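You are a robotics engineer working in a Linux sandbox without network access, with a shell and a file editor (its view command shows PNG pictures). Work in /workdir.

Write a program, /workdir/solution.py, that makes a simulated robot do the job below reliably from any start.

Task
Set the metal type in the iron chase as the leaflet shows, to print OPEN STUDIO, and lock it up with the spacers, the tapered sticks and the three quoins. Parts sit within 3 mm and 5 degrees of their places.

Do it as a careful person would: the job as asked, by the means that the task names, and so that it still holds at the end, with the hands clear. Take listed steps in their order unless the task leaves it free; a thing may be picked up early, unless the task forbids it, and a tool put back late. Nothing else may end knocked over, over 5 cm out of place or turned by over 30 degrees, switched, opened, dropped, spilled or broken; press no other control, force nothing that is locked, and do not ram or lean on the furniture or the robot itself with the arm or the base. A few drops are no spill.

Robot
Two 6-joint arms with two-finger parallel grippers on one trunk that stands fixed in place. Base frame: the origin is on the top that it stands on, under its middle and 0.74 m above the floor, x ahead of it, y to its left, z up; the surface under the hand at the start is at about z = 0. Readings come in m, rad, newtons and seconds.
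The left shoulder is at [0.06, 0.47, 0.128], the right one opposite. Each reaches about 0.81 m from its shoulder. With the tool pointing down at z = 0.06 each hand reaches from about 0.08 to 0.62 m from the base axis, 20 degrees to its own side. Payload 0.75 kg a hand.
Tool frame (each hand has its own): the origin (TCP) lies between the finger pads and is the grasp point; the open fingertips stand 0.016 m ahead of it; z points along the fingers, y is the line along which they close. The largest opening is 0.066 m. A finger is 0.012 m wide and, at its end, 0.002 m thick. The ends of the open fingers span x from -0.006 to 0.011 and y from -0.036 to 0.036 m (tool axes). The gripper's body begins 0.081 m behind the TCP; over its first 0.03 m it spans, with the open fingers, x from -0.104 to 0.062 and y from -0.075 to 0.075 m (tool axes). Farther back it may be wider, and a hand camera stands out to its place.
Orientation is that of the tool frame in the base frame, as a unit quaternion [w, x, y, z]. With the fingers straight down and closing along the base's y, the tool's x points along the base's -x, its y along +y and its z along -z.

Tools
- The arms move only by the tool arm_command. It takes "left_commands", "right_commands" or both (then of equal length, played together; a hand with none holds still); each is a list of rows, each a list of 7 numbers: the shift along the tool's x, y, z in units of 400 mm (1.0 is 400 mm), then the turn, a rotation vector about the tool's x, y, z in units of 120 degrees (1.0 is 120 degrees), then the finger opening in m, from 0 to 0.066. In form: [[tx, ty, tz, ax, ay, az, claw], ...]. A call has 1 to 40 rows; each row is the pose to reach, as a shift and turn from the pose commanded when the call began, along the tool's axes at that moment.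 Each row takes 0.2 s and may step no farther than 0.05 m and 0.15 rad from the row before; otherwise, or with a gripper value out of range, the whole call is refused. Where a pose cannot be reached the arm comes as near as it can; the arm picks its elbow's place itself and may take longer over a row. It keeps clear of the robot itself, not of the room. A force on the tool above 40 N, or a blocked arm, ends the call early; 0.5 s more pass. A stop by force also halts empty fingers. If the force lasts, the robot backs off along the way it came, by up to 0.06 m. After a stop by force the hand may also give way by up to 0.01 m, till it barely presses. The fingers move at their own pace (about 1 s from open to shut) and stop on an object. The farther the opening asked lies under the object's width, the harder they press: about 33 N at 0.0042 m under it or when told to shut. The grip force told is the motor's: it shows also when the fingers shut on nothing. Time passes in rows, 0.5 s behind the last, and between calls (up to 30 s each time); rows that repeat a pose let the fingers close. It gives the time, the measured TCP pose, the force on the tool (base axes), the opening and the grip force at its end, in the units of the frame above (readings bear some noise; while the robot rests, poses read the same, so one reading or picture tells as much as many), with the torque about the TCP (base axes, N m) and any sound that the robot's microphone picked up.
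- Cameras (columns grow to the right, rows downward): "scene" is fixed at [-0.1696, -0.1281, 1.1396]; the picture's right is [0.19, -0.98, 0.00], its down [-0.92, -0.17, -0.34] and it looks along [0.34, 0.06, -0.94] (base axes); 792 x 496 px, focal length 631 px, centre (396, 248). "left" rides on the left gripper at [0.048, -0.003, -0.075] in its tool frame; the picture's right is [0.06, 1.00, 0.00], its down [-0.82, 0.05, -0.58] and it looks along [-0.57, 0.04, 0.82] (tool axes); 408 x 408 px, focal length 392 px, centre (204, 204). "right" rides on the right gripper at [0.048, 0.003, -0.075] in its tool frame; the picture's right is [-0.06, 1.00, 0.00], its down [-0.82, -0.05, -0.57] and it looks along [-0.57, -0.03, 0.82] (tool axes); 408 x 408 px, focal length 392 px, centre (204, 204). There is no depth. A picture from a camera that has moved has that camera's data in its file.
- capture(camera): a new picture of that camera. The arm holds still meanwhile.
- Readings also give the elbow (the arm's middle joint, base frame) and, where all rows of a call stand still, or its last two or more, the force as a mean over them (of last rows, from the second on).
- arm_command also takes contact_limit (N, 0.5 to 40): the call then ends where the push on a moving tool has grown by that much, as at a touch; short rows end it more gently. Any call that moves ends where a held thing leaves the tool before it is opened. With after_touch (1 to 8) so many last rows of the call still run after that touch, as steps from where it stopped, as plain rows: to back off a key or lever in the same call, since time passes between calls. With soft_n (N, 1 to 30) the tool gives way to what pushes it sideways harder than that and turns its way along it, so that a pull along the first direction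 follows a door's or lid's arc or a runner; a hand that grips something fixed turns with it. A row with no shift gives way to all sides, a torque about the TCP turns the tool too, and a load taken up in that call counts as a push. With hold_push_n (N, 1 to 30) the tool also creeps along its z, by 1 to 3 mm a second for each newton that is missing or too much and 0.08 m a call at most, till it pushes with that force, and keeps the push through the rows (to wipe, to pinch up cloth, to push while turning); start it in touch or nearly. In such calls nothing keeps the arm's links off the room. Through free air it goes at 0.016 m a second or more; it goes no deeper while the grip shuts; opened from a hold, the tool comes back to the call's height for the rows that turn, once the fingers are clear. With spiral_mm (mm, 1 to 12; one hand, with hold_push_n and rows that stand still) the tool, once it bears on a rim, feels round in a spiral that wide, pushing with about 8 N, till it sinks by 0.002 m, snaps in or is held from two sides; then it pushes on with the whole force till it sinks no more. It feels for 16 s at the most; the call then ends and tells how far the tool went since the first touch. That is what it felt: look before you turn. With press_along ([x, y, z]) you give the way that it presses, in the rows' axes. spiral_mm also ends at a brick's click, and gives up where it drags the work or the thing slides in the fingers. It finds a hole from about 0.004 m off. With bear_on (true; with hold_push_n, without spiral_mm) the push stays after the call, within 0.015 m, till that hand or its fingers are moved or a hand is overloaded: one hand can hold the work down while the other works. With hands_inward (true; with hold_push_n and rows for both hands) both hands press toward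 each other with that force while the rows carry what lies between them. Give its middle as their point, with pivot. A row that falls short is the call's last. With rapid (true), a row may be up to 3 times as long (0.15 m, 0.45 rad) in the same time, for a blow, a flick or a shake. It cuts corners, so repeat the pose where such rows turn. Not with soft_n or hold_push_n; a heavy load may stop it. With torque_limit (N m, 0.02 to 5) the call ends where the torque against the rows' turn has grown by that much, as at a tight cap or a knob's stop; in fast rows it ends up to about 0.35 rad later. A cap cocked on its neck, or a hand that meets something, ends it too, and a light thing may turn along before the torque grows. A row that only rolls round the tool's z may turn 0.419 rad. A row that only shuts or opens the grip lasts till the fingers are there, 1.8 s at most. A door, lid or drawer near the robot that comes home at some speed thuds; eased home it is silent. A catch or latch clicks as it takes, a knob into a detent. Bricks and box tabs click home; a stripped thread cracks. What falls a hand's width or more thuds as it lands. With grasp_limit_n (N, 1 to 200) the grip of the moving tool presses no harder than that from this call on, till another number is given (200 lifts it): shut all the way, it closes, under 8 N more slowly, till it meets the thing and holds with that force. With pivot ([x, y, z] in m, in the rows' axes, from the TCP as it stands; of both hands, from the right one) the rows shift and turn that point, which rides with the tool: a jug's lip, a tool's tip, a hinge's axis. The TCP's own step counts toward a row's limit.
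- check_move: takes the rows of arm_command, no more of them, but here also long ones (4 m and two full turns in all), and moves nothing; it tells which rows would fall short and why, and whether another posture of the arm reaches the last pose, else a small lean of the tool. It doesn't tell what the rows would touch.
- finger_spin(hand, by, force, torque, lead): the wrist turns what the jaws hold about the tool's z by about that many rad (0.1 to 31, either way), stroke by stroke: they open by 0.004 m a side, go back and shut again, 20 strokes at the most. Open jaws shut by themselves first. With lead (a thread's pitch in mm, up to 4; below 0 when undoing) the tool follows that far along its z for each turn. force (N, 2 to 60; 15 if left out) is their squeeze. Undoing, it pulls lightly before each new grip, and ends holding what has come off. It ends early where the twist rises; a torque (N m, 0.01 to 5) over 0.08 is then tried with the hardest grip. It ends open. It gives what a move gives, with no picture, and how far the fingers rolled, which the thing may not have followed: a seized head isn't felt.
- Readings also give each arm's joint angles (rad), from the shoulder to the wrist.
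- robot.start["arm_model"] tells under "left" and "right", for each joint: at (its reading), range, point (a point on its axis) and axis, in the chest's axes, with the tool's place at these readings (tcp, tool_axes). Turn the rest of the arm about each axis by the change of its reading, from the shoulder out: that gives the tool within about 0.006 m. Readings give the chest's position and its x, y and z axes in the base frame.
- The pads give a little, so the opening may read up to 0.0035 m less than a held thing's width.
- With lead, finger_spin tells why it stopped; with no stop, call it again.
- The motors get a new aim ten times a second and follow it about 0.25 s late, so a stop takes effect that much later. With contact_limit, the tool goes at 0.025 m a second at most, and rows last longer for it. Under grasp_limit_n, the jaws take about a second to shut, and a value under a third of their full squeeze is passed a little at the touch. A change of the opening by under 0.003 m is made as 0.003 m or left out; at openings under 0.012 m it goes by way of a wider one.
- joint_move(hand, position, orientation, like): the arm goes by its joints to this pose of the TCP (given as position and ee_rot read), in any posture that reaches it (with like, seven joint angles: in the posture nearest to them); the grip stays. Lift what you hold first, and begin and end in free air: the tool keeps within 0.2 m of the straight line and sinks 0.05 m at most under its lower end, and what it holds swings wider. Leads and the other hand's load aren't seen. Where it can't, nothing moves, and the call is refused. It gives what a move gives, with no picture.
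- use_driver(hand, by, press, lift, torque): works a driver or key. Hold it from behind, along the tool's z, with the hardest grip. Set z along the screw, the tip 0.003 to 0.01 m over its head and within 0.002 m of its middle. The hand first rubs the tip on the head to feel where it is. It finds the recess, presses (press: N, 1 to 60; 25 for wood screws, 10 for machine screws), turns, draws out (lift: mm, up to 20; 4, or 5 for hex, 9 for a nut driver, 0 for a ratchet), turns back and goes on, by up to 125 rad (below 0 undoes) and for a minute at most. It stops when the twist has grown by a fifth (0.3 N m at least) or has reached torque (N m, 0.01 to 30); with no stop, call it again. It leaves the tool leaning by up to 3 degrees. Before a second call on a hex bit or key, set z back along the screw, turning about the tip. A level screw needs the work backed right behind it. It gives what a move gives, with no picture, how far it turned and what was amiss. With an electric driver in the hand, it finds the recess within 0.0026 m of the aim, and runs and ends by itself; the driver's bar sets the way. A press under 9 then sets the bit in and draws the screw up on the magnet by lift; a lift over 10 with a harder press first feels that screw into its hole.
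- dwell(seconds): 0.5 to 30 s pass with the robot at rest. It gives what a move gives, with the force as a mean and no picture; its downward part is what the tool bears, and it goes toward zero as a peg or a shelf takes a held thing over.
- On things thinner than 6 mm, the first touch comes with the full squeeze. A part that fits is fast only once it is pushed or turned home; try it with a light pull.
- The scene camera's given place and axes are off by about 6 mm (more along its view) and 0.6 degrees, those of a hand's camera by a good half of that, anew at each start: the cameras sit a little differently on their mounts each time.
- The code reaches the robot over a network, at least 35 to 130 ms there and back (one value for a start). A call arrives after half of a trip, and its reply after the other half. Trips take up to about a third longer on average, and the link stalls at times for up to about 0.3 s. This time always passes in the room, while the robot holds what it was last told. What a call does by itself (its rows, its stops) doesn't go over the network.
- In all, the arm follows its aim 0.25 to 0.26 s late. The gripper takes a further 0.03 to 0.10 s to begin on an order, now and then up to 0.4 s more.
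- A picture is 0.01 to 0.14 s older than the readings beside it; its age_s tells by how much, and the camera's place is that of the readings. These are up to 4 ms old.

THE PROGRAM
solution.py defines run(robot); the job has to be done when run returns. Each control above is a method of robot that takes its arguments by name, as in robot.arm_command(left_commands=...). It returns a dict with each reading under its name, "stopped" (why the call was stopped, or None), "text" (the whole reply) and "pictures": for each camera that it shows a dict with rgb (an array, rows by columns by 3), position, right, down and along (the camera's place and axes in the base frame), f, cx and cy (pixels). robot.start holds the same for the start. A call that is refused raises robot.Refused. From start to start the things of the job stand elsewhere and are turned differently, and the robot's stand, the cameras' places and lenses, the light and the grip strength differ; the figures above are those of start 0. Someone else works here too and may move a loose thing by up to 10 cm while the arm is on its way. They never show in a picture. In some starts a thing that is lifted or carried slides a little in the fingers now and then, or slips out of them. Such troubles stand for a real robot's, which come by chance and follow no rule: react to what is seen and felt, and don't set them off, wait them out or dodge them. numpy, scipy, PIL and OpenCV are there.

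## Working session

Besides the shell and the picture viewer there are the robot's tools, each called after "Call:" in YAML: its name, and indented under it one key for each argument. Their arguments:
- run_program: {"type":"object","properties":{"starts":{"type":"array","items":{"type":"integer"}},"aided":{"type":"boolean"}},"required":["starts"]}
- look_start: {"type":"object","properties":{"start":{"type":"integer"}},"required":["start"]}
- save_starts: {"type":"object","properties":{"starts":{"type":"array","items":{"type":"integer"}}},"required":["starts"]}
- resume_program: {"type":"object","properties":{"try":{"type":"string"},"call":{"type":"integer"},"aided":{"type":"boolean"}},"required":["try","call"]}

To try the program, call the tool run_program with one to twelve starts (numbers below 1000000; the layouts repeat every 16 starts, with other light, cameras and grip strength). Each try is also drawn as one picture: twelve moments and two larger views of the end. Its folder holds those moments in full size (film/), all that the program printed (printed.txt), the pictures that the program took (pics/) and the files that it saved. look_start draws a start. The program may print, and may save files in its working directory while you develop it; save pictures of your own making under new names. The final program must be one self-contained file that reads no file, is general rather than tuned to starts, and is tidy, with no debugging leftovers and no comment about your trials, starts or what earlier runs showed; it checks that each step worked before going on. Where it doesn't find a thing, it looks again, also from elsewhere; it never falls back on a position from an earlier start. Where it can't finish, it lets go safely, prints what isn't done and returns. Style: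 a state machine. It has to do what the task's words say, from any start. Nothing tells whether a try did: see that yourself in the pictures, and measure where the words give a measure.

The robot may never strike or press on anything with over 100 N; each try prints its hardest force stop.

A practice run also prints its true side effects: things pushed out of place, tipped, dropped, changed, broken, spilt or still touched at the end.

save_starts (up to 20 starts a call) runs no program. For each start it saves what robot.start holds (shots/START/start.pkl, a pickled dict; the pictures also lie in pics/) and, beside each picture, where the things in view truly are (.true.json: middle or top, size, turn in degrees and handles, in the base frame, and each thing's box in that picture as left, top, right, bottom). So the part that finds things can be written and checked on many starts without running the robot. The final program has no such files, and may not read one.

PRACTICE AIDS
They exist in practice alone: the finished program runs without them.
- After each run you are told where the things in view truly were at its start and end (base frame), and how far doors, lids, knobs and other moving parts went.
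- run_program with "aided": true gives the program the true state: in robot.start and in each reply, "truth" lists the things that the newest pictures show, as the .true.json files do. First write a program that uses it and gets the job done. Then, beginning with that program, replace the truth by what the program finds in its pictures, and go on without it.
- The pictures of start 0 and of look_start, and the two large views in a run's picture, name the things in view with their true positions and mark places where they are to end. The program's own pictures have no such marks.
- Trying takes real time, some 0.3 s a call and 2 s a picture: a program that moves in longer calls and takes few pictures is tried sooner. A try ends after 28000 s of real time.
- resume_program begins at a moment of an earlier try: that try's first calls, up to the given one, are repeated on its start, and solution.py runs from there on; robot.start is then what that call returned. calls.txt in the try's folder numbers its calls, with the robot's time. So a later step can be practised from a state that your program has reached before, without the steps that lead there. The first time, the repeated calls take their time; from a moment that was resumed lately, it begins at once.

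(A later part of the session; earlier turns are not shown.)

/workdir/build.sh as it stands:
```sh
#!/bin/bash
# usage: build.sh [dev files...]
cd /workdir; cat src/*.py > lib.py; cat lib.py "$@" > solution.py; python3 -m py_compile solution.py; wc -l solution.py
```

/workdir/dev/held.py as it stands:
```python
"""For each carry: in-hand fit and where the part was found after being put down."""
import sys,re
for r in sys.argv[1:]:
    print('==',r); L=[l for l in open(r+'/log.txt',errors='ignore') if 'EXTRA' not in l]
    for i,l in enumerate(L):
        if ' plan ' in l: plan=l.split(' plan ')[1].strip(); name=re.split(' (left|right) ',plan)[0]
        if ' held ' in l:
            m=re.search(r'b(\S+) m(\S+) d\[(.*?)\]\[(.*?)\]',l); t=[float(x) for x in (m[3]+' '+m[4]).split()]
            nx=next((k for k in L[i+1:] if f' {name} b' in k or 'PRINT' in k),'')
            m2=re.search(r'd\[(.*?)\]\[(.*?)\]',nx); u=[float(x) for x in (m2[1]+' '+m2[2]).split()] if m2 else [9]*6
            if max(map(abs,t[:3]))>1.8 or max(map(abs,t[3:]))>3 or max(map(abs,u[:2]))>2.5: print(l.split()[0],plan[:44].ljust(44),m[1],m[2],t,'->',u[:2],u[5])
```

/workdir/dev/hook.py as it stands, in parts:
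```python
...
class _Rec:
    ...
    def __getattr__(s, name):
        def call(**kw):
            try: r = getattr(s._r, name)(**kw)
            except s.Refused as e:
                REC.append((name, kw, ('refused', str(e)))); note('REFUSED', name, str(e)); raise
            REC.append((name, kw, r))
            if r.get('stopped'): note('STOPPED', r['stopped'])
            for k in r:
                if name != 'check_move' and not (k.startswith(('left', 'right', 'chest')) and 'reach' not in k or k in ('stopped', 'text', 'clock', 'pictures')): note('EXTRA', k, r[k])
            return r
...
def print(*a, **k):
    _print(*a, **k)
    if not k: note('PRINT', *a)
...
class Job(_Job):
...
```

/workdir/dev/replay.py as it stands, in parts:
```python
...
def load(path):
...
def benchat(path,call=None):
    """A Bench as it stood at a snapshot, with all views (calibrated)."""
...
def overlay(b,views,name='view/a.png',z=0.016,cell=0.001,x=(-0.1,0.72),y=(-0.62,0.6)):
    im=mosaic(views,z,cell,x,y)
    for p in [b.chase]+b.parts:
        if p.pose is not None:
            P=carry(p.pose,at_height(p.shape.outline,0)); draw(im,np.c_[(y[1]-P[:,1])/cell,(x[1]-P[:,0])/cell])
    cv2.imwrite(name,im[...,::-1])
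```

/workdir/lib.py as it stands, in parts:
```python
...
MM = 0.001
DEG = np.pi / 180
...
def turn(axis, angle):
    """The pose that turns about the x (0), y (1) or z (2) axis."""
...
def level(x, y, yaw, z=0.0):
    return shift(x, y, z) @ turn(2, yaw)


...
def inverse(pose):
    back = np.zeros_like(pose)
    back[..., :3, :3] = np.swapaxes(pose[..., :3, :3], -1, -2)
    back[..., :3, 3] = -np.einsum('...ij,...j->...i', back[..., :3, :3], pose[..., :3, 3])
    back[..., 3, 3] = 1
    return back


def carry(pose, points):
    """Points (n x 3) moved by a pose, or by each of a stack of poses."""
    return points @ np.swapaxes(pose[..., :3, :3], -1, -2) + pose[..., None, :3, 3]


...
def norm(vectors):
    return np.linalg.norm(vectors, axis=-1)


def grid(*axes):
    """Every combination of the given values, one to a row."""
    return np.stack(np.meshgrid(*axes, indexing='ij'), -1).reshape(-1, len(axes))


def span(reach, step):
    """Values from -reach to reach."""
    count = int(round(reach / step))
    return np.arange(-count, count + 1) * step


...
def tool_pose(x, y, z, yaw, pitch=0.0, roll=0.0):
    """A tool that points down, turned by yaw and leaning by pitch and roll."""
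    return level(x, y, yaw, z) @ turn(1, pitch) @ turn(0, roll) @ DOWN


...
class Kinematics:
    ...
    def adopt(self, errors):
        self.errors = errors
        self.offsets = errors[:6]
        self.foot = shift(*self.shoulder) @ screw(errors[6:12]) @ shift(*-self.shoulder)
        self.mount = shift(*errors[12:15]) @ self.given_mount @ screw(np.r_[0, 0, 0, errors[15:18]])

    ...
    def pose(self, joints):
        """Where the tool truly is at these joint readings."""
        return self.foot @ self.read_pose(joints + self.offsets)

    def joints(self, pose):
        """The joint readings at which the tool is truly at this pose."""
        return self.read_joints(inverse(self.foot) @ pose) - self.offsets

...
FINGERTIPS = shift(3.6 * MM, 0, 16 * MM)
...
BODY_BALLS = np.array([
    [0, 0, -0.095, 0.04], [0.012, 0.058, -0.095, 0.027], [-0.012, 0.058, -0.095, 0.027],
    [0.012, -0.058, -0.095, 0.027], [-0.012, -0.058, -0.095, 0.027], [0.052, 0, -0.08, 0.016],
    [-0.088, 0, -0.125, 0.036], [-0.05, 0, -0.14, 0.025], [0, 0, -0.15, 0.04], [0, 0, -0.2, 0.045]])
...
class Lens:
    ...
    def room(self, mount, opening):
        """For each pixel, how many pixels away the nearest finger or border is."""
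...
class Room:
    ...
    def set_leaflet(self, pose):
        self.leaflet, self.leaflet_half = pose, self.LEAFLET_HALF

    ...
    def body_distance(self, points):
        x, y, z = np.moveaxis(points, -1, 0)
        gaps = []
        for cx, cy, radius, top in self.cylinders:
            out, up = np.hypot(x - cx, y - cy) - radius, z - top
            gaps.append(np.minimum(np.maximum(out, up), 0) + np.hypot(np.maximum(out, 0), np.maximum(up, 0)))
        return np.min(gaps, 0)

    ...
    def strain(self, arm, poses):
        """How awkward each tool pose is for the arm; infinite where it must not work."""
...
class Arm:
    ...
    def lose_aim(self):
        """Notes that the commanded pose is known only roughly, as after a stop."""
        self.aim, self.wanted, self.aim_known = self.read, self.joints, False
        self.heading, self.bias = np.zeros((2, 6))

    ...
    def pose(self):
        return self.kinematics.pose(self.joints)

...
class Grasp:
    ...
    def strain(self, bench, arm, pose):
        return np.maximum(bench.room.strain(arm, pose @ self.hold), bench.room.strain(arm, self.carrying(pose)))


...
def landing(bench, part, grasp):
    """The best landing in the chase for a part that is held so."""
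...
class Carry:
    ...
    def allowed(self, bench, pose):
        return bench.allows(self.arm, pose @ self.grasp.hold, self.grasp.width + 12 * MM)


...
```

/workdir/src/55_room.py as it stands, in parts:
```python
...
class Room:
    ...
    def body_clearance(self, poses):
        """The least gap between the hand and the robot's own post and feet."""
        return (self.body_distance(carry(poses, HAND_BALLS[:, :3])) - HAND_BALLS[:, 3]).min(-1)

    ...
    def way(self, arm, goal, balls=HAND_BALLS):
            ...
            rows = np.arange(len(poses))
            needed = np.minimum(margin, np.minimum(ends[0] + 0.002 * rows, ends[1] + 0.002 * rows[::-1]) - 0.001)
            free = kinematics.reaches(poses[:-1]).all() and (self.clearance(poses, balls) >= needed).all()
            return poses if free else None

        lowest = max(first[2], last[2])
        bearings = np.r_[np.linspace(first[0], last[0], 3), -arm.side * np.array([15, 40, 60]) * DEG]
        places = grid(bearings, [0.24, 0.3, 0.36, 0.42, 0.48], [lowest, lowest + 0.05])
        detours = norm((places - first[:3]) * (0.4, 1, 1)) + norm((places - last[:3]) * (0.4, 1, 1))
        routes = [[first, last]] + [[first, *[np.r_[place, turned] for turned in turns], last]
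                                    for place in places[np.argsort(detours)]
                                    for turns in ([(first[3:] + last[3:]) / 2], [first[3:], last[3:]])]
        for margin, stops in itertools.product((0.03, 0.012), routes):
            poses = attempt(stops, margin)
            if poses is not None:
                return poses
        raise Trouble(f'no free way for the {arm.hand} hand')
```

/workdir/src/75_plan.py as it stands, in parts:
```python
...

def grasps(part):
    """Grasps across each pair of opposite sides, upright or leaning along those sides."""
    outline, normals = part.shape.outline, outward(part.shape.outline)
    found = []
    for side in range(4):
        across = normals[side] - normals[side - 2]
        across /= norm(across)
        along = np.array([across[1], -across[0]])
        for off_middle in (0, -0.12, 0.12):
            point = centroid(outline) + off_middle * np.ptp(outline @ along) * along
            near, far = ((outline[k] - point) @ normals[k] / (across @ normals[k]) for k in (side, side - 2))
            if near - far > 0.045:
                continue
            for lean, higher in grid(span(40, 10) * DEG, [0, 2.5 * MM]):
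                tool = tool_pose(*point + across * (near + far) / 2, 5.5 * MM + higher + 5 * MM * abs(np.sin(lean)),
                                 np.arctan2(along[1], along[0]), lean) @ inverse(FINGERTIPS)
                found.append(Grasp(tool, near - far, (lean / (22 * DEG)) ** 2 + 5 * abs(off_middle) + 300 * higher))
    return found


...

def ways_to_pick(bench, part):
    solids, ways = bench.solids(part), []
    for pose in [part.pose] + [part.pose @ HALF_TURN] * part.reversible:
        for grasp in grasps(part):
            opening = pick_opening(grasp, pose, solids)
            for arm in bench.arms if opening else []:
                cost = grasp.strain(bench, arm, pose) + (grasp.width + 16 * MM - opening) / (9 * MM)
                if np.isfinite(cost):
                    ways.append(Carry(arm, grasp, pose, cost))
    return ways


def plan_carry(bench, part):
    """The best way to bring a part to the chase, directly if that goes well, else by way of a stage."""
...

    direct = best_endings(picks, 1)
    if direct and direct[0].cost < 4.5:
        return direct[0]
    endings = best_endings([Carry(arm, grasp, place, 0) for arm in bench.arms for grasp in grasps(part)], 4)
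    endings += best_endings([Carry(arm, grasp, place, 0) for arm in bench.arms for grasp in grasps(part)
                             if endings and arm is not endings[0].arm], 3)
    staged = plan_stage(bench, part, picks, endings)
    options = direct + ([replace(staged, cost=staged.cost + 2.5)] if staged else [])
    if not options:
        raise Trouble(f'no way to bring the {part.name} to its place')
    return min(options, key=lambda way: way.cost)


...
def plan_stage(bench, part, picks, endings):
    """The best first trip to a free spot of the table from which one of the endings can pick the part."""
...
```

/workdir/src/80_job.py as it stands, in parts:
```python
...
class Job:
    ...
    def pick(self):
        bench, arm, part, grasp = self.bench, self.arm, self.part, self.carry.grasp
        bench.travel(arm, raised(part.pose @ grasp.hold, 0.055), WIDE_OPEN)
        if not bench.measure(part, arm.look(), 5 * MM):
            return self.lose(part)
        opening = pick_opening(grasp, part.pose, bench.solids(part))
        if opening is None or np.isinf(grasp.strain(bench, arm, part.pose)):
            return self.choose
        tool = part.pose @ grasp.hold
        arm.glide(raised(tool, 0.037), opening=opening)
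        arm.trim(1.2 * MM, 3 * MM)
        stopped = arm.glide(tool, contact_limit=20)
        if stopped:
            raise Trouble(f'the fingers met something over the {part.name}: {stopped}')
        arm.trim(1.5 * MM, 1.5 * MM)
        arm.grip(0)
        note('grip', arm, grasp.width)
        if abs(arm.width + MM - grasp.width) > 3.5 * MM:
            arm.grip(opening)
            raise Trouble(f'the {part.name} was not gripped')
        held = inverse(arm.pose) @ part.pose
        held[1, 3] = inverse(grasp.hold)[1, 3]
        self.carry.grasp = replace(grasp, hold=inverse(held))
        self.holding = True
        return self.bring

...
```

```bash
cd /workdir && python3 - <<'E'
import re
def sub(f,a,b,c=1):
    s=open(f).read(); assert s.count(a)>=1,(f,a); open(f,'w').write(s.replace(a,b) if c==0 else s.replace(a,b,c))
sub('src/80_job.py','contact_limit=20','contact_limit=35',0)
sub('src/75_plan.py','def grasps(part):','def grasps(part, rolls=(0,)):')
sub('src/75_plan.py','''            for lean, higher in grid(span(40, 10) * DEG, [0, 2.5 * MM]):
                tool = tool_pose(*point + across * (near + far) / 2, 5.5 * MM + higher + 5 * MM * abs(np.sin(lean)),
                                 np.arctan2(along[1], along[0]), lean) @ inverse(FINGERTIPS)
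''','''            for lean, roll, higher in grid(span(40, 10) * DEG, rolls, [0, 2.5 * MM]):
                height = 5.5 * MM + higher + 5 * MM * abs(np.sin(lean)) + (near - far) / 2 * abs(np.sin(roll))
                tool = (level(*point + across * (near + far) / 2, np.arctan2(along[1], along[0]), height)
                        @ turn(0, roll) @ tool_pose(0, 0, 0, 0, lean) @ inverse(FINGERTIPS))
''')
sub('src/75_plan.py','def ways_to_pick(bench, part):','def ways_to_pick(bench, part, rolls=(0,)):')
sub('src/75_plan.py','''        for grasp in grasps(part):
            opening''','''        for grasp in grasps(part, rolls):
            opening''')
sub('src/75_plan.py','''    options = direct + (''','''    for roll in (10 * DEG, 20 * DEG):
        if not direct and not staged:
            staged = plan_stage(bench, part, ways_to_pick(bench, part, (-roll, roll)), endings)
    options = direct + (''')
sub('src/55_room.py','detours = norm((places - first[:3]) * (0.4, 1, 1)) + norm((places - last[:3]) * (0.4, 1, 1))','detours = norm((places - first[:3]) * (0.4, 1, 9)) + norm((places - last[:3]) * (0.4, 1, 9))')
sub('dev/hook.py',"k in ('stopped', 'text', 'clock', 'pictures')","k in ('stopped', 'text', 'clock', 'pictures', 'taken')")
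sub('dev/held.py',"d\\[(.*?)\\]\\[(.*?)\\]',l); t=","d\\[(.*?)\\]\\[(.*?)\\]',l)\n            if not m: continue\n            t=")
E
./build.sh dev/hook.py; grep -a EXTRA runs/017_start*/log.txt | cut -d' ' -f2-4 | sort | uniq -c | sort -rn | head -5
cat > t.py <<'E'
from dev.replay import *
b,views,d=benchat('runs/017_start3',600)
c=plan_carry(b,b.parts[15]); print(c.arm.hand,c.cost,c.stage[:3,3],b.room.body_clearance(c.pose@c.grasp.hold),c.grasp.hold)
E
python3 t.py; python3 dev/held.py runs/017_start*
```

```text
1840 solution.py
    469 EXTRA taken 
      5 EXTRA stopped in
== runs/017_start1
375 I block left cost1.4 w42 lean10              0.63 0.88 [0.0, 0.7, -4.8, -3.4, 0.0, -0.1] -> [1.5, 0.3] -0.5
== runs/017_start2
73 short spacer right cost1.5 w17 lean20        0.97 nan [0.2, 0.0, 0.1, -0.0, -0.1, -0.0] -> [-0.4, -3.1] 0.1
198 E block left cost2.6 w23 lean10              0.63 0.50 [-0.2, -0.0, 1.4, 0.0, 2.0, -0.5] -> [9, 9] 9
264 P block right cost0.6 w42 lean0              0.54 0.64 [-0.0, 0.2, 2.4, -1.9, 0.0, -0.2] -> [-1.2, 0.7] 0.2
== runs/017_start3
155 star block left cost0.6 w22 lean0            0.78 0.62 [0.1, -0.0, -0.3, -0.2, 0.4, 0.1] -> [4.1, -0.5] -0.2
246 P block left cost0.6 w42 lean0               0.22 0.64 [0.1, 1.0, 0.8, 3.3, -0.1, 0.6] -> [1.4, 0.2] -0.0
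273 O block left cost0.8 w42 lean10              0.42 0.61 [0.2, -2.9, -1.6, -2.5, 0.1, 0.1] -> [0.9, 0.3] -0.1
419 D block left cost0.7 w42 lean0               0.59 0.57 [-0.3, -0.4, 2.3, 2.1, 0.0, -0.1] -> [1.5, 0.2] 0.0
446 U block left cost0.9 w28 lean0               0.55 0.53 [-0.3, 0.1, -2.7, 0.1, 1.7, 0.3] -> [4.5, 0.3] 0.6
545 S block left cost1.1 w25 lean10              0.81 0.76 [-0.0, -0.1, 0.8, 0.4, -0.8, -0.1] -> [9, 9] 9
== runs/017_start4
316 P block left cost0.7 w42 lean0               0.58 0.47 [-0.2, 0.6, 3.0, -1.9, -0.1, -0.0] -> [0.1, 0.6] -0.6
515 D block right cost1.2 w27 lean10             0.65 0.76 [-1.6, -0.4, -0.0, 0.1, 3.6, 0.0] -> [0.2, -1.9] 0.0Traceback (most recent call last):
  File "/workdir/t.py", line 3, in <module>
    c=plan_carry(b,b.parts[15]); print(c.arm.hand,c.cost,c.stage[:3,3],b.room.body_clearance(c.pose@c.grasp.hold),c.grasp.hold)
  File "/workdir/lib.py", line 1425, in plan_carry
    raise Trouble(f'no way to bring the {part.name} to its place')
lib.Trouble: no way to bring the short stick to its place
```

```bash
cd /workdir && cat > t.py <<'E'
from dev.replay import *
b,views,d=benchat('runs/017_start3',600); p=b.parts[15]
for roll in (10,20,30):
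    w=ways_to_pick(b,p,np.radians([-roll,roll])); print(roll,len(w))
    for x in sorted(w,key=lambda w:-b.room.body_clearance(w.pose@w.grasp.hold))[:4]: print(x.arm.hand,x.cost,x.grasp.cost,b.room.body_clearance(x.pose@x.grasp.hold),x.arm.kinematics.joints(x.pose@x.grasp.hold))
place=b.chase.pose@p.place
for g in grasps(p)[::7]: 
    l=landing(b,p,g); print(g.width,g.cost,l.room,l.cost,[g.strain(b,a,place) for a in b.arms])
E
python3 t.py
```

```text
10 50
right 0.9235811981486488 4.655785123966941 0.014219489349492584 [ 0.721  0.084  2.443 -0.391  1.319  2.644]
right 0.8088394365745377 3.209504132231405 0.013823211268509246 [ 0.644 -0.015  2.487 -0.325  1.213 -0.597]
right 0.8161151912158126 3.209504132231405 0.013677696175683747 [ 0.624 -0.038  2.497 -0.334  1.222  2.527]
right 0.8421617511684333 2.1764462809917355 0.013156764976631334 [ 0.527 -0.127  2.54  -0.245  1.123 -0.748]
20 92
right 0.44193034494954403 4.655785123966941 0.02116139310100912 [ 0.643  0.148  2.377 -0.333  1.388  2.459]
right 0.45162023139707874 3.209504132231405 0.020967595372058424 [ 0.539  0.048  2.419 -0.267  1.306  2.348]
right 0.4616701832406138 3.209504132231405 0.020766596335187723 [ 0.56   0.067  2.411 -0.255  1.298 -0.777]
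right 0.4779573746468695 2.1764462809917355 0.02044085250706261 [ 0.441 -0.023  2.454 -0.172  1.224 -0.914]
30 72
right 0.08933644194333394 3.209504132231405 0.02821327116113332 [ 0.473  0.145  2.342 -0.217  1.399  2.2  ]
right 0.1082439577974461 3.209504132231405 0.027835120844051077 [ 0.494  0.16   2.336 -0.203  1.393 -0.927]
right 0.11527041837649903 2.1764462809917355 0.02769459163247002 [ 0.377  0.09   2.369 -0.12   1.334 -1.043]
right 0.11926707184118611 2.1764462809917355 0.027614658563176277 [ 0.353  0.077  2.376 -0.134  1.339  2.083]
0.018759778733799762 3.305785123966942 0.0008916701679213199 3.3940441177929657 [np.float64(0.0), np.float64(0.0)]
0.018759778733799762 0.9566115702479339 0.0035 0.7857142857142857 [np.float64(inf), np.float64(0.0)]
0.018759778733799762 1.8595041322314048 0.001194627750421881 3.162515106720976 [np.float64(inf), np.float64(0.0)]
0.01712624356015988 3.209504132231405 0.0029722175870998298 1.4563538414715989 [np.float64(0.0), np.float64(0.0)]
0.01712624356015988 0.8066115702479338 0.0032448374255465984 1.1123054315962588 [np.float64(inf), np.float64(0.0)]
0.01712624356015988 4.655785123966941 0.0014559784917883116 2.9725929367831174 [np.float64(inf), np.float64(inf)]
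0.020393313907439647 0.8066115702479338 0.00261977942897601 1.737363428166847 [np.float64(inf), np.float64(0.0)]
0.020393313907439647 2.1764462809917355 0.0025664539061933007 1.719260379520985 [np.float64(inf), np.float64(0.0)]
0.018759778733799762 1.8595041322314048 0.0019176734626591418 2.4394693944837154 [np.float64(inf), np.float64(0.0)]
0.018759778733799762 0.75 0.0035 0.7857142857142857 [np.float64(inf), np.float64(0.0)]
0.018759778733799762 3.305785123966942 -0.00031603229179740996 4.887460863225981 [np.float64(inf), np.float64(inf)]
0.020393313907439647 2.1764462809917355 0.002592989277909033 1.6927250078052527 [np.float64(inf), np.float64(0.0)]
0.020393313907439647 1.4264462809917355 0.0022748405217673934 3.0108737639468925 [np.float64(inf), np.float64(0.0)]
0.01712624356015988 4.655785123966941 0.002492589233384565 1.9359821951868637 [np.float64(inf), np.float64(0.0668299669859973)]
0.01712624356015988 0.6 0.0032807861760060647 1.147785252565364 [np.float64(inf), np.float64(0.0)]
0.01712624356015988 3.209504132231405 0.0023000000000001075 2.1999999999998927 [np.float64(0.0), np.float64(0.0)]
```

```bash
cd /workdir && cat > dev/e8.py <<'E'

def experiment(robot):
    d = _pickle.load(open('/workdir/runs/017_start3/rec.pkl', 'rb'))
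    job = Job(robot); b = job.bench
    for a, e in zip(b.arms, d['errors']): a.kinematics.adopt(e); a.lose_aim()
    for p, pose in zip([b.chase] + b.parts, d['snaps'][595]['poses']): p.pose = pose
    b.room.set_leaflet(d['leaflet']); p = b.parts[15]
    for roll in (0, 10, 20, 30):
        w = sorted(ways_to_pick(b, p, np.radians([-roll, roll])), key=lambda w: w.cost + w.grasp.cost)
        for x in w[::max(1, len(w) // 12)]:
            t = x.pose @ x.grasp.hold
            print(roll, '%.1f %.1f' % (x.cost, x.grasp.cost), 'clear %.0f' % (b.room.body_clearance(t) / MM), 'body %.0f' % ((b.room.body_distance(carry(t, BODY_BALLS[:, :3])) - BODY_BALLS[:, 3]).min() / MM), x.allowed(b, x.pose), t[:3, 2] * 10, t[:3, 0] * 10)
E
./build.sh dev/hook.py dev/e8.py
```

```text
1852 solution.py
```

Call:
run_program:
  starts: [3]

```text
start 3: the program ran to its end; ended at 9 s after 57 calls; force stops 0; side effects: none; picture: runs/018_start3/film.png
truly, at the start (base frame, m): iron chase middle [0.294, -0.013, 0.012], turned -89.0 degrees; short spacer bar middle [0.173, -0.252, 0.008], turned -112.0 degrees; long spacer bar middle [0.077, -0.08, 0.008], turned -89.0 degrees; star block middle [0.045, 0.275, 0.012], turned 101.0 degrees; letter n block middle [0.16, 0.244, 0.012], turned -67.0 degrees; letter e block middle [0.344, 0.299, 0.012], turned -13.0 degrees; letter p block middle [0.115, 0.068, 0.012], turned 14.0 degrees; letter o block middle [0.354, 0.433, 0.012], turned 84.0 degrees; star block middle [0.418, 0.302, 0.012], turned 127.0 degrees; letter o block middle [0.241, 0.208, 0.012], turned 128.0 degrees; letter i block middle [0.422, 0.126, 0.012], turned 56.0 degrees; letter d block middle [0.39, 0.185, 0.012], turned -110.0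 degrees; letter u block middle [0.32, 0.168, 0.012], turned 117.0 degrees; letter t block middle [0.149, -0.051, 0.012], turned -162.0 degrees; letter s block middle [0.274, 0.367, 0.012], turned 166.0 degrees; thin spacer strip middle [0.487, -0.207, 0.008], turned -92.0 degrees
truly, at the end (base frame, m): iron chase middle [0.294, -0.013, 0.012], turned -89.0 degrees; short spacer bar middle [0.173, -0.252, 0.008], turned -112.0 degrees; long spacer bar middle [0.077, -0.08, 0.008], turned -89.0 degrees; star block middle [0.045, 0.275, 0.012], turned 101.0 degrees; letter n block middle [0.16, 0.244, 0.012], turned -67.0 degrees; letter e block middle [0.344, 0.299, 0.012], turned -13.0 degrees; letter p block middle [0.115, 0.068, 0.012], turned 14.0 degrees; letter o block middle [0.354, 0.433, 0.012], turned 84.0 degrees; star block middle [0.418, 0.302, 0.012], turned 127.0 degrees; letter o block middle [0.241, 0.208, 0.012], turned 128.0 degrees; letter i block middle [0.422, 0.126, 0.012], turned 56.0 degrees; letter d block middle [0.39, 0.185, 0.012], turned -110.0 degrees; letter u block middle [0.32, 0.168, 0.012], turned 117.0 degrees; letter t block middle [0.149, -0.051, 0.012], turned -162.0 degrees; letter s block middle [0.274, 0.367, 0.012], turned 166.0 degrees; thin spacer strip middle [0.487, -0.207, 0.008], turned -92.0 degrees
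0.8 clear 8 body 19 False [-1.4  2.  -9.7] [-1.8 -9.7 -1.7]
10 1.1 1.0 clear 7 body 30 False [-2.  -1.5 -9.7] [-1.2 -9.8  1.7]
10 1.0 1.4 clear 11 body 27 False [-1.7  0.3 -9.8] [-1.5 -9.9 -0. ]
10 0.9 1.6 clear 12 body 38 False [-2.  -1.5 -9.7] [-1.2 -9.8  1.7]
10 1.1 1.6 clear 8 body 41 False [-2.1 -3.1 -9.3] [-0.8 -9.4  3.4]
10 1.4 1.6 clear 6 body 13 False [-1.1  3.6 -9.3] [-2.  -9.2 -3.4]
10 0.9 2.2 clear 13 body 45 False [-2.1 -3.1 -9.3] [ 0.8  9.4 -3.4]
10 1.2 2.2 clear 5 body 30 False [-2.1 -3.1 -9.3] [ 0.8  9.4 -3.4]
10 1.4 2.5 clear 5 body 8 False [-0.7  5.2 -8.5] [-2.2 -8.4 -4.9]
10 1.2 3.3 clear 7 body 51 False [-2.3 -6.2 -7.5] [ 0.   7.7 -6.3]
10 1.1 4.1 clear 9 body 52 False [-2.3 -6.2 -7.5] [ 0.   7.7 -6.3]
20 0.9 0.0 clear 12 body 42 False [-3.4  0.5 -9.4] [-1.5 -9.9 -0. ]
20 0.7 0.6 clear 15 body 44 False [-3.4  0.5 -9.4] [1.5 9.9 0. ]
20 0.8 0.8 clear 14 body 55 False [-3.7 -2.9 -8.8] [ 0.3  9.5 -3.2]
20 0.9 0.8 clear 11 body 33 False [-2.7  3.9 -8.8] [-2.6 -9.1 -3.2]
20 0.6 1.4 clear 18 body 47 False [-3.4  0.5 -9.4] [-1.5 -9.9 -0. ]
20 0.8 1.4 clear 15 body 34 False [-2.7  3.9 -8.8] [-2.6 -9.1 -3.2]
20 1.0 1.4 clear 11 body 49 False [-3.7 -2.9 -8.8] [ 0.3  9.5 -3.2]
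20 0.9 1.6 clear 12 body 32 False [-2.7  3.9 -8.8] [2.6 9.1 3.2]
20 0.7 2.2 clear 17 body 34 False [-2.7  3.9 -8.8] [-2.6 -9.1 -3.2]
20 0.9 2.2 clear 12 body 51 False [-3.7 -2.9 -8.8] [-0.3 -9.5  3.2]
20 1.0 2.5 clear 11 body 55 True [-3.7 -4.5 -8.1] [-0.4  8.8 -4.7]
20 0.5 3.2 clear 21 body 71 True [-3.7 -4.5 -8.1] [ 0.4 -8.8  4.7]
20 0.5 3.9 clear 20 body 74 True [-3.6 -6.  -7.2] [-1.   7.9 -6. ]
20 1.0 4.7 clear 9 body 25 False [-1.6  6.7 -7.2] [-3.3 -7.2 -6. ]
30 0.5 0.0 clear 20 body 63 False [-4.9  0.7 -8.7] [-1.5 -9.9 -0. ]
30 0.3 0.6 clear 24 body 67 True [-4.9  0.7 -8.7] [-1.5 -9.9 -0. ]
30 0.5 0.8 clear 21 body 61 False [-4.9  0.7 -8.7] [1.5 9.9 0. ]
30 0.4 1.0 clear 23 body 69 True [-5.1 -1.  -8.5] [-0.6 -9.9  1.5]
30 0.5 1.0 clear 20 body 56 False [-4.6  2.5 -8.5] [2.3 9.6 1.5]
30 0.2 1.4 clear 26 body 80 True [-5.2 -2.7 -8.1] [ 0.3 -9.5  3. ]
30 0.3 1.6 clear 24 body 58 False [-4.6  2.5 -8.5] [2.3 9.6 1.5]
30 0.6 1.4 clear 18 body 68 True [-5.2 -2.7 -8.1] [-0.3  9.5 -3. ]
30 0.6 1.6 clear 19 body 56 False [-4.6  2.5 -8.5] [-2.3 -9.6 -1.5]
30 0.1 2.2 clear 28 body 80 True [-5.2 -2.7 -8.1] [-0.3  9.5 -3. ]
30 0.5 2.2 clear 20 body 70 True [-5.2 -2.7 -8.1] [ 0.3 -9.5  3. ]
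30 0.1 3.2 clear 28 body 85 True [-5.  -4.3 -7.5] [-1.2  8.9 -4.3]
real 9 s, cpu 3 s, done 0
```

```bash
cd /workdir && sed -i 's/for roll in (10 \* DEG, 20 \* DEG):/for roll in np.radians([10, 20, 30, 40]):/' src/75_plan.py && ./build.sh dev/hook.py
```

```text
1840 solution.py
```

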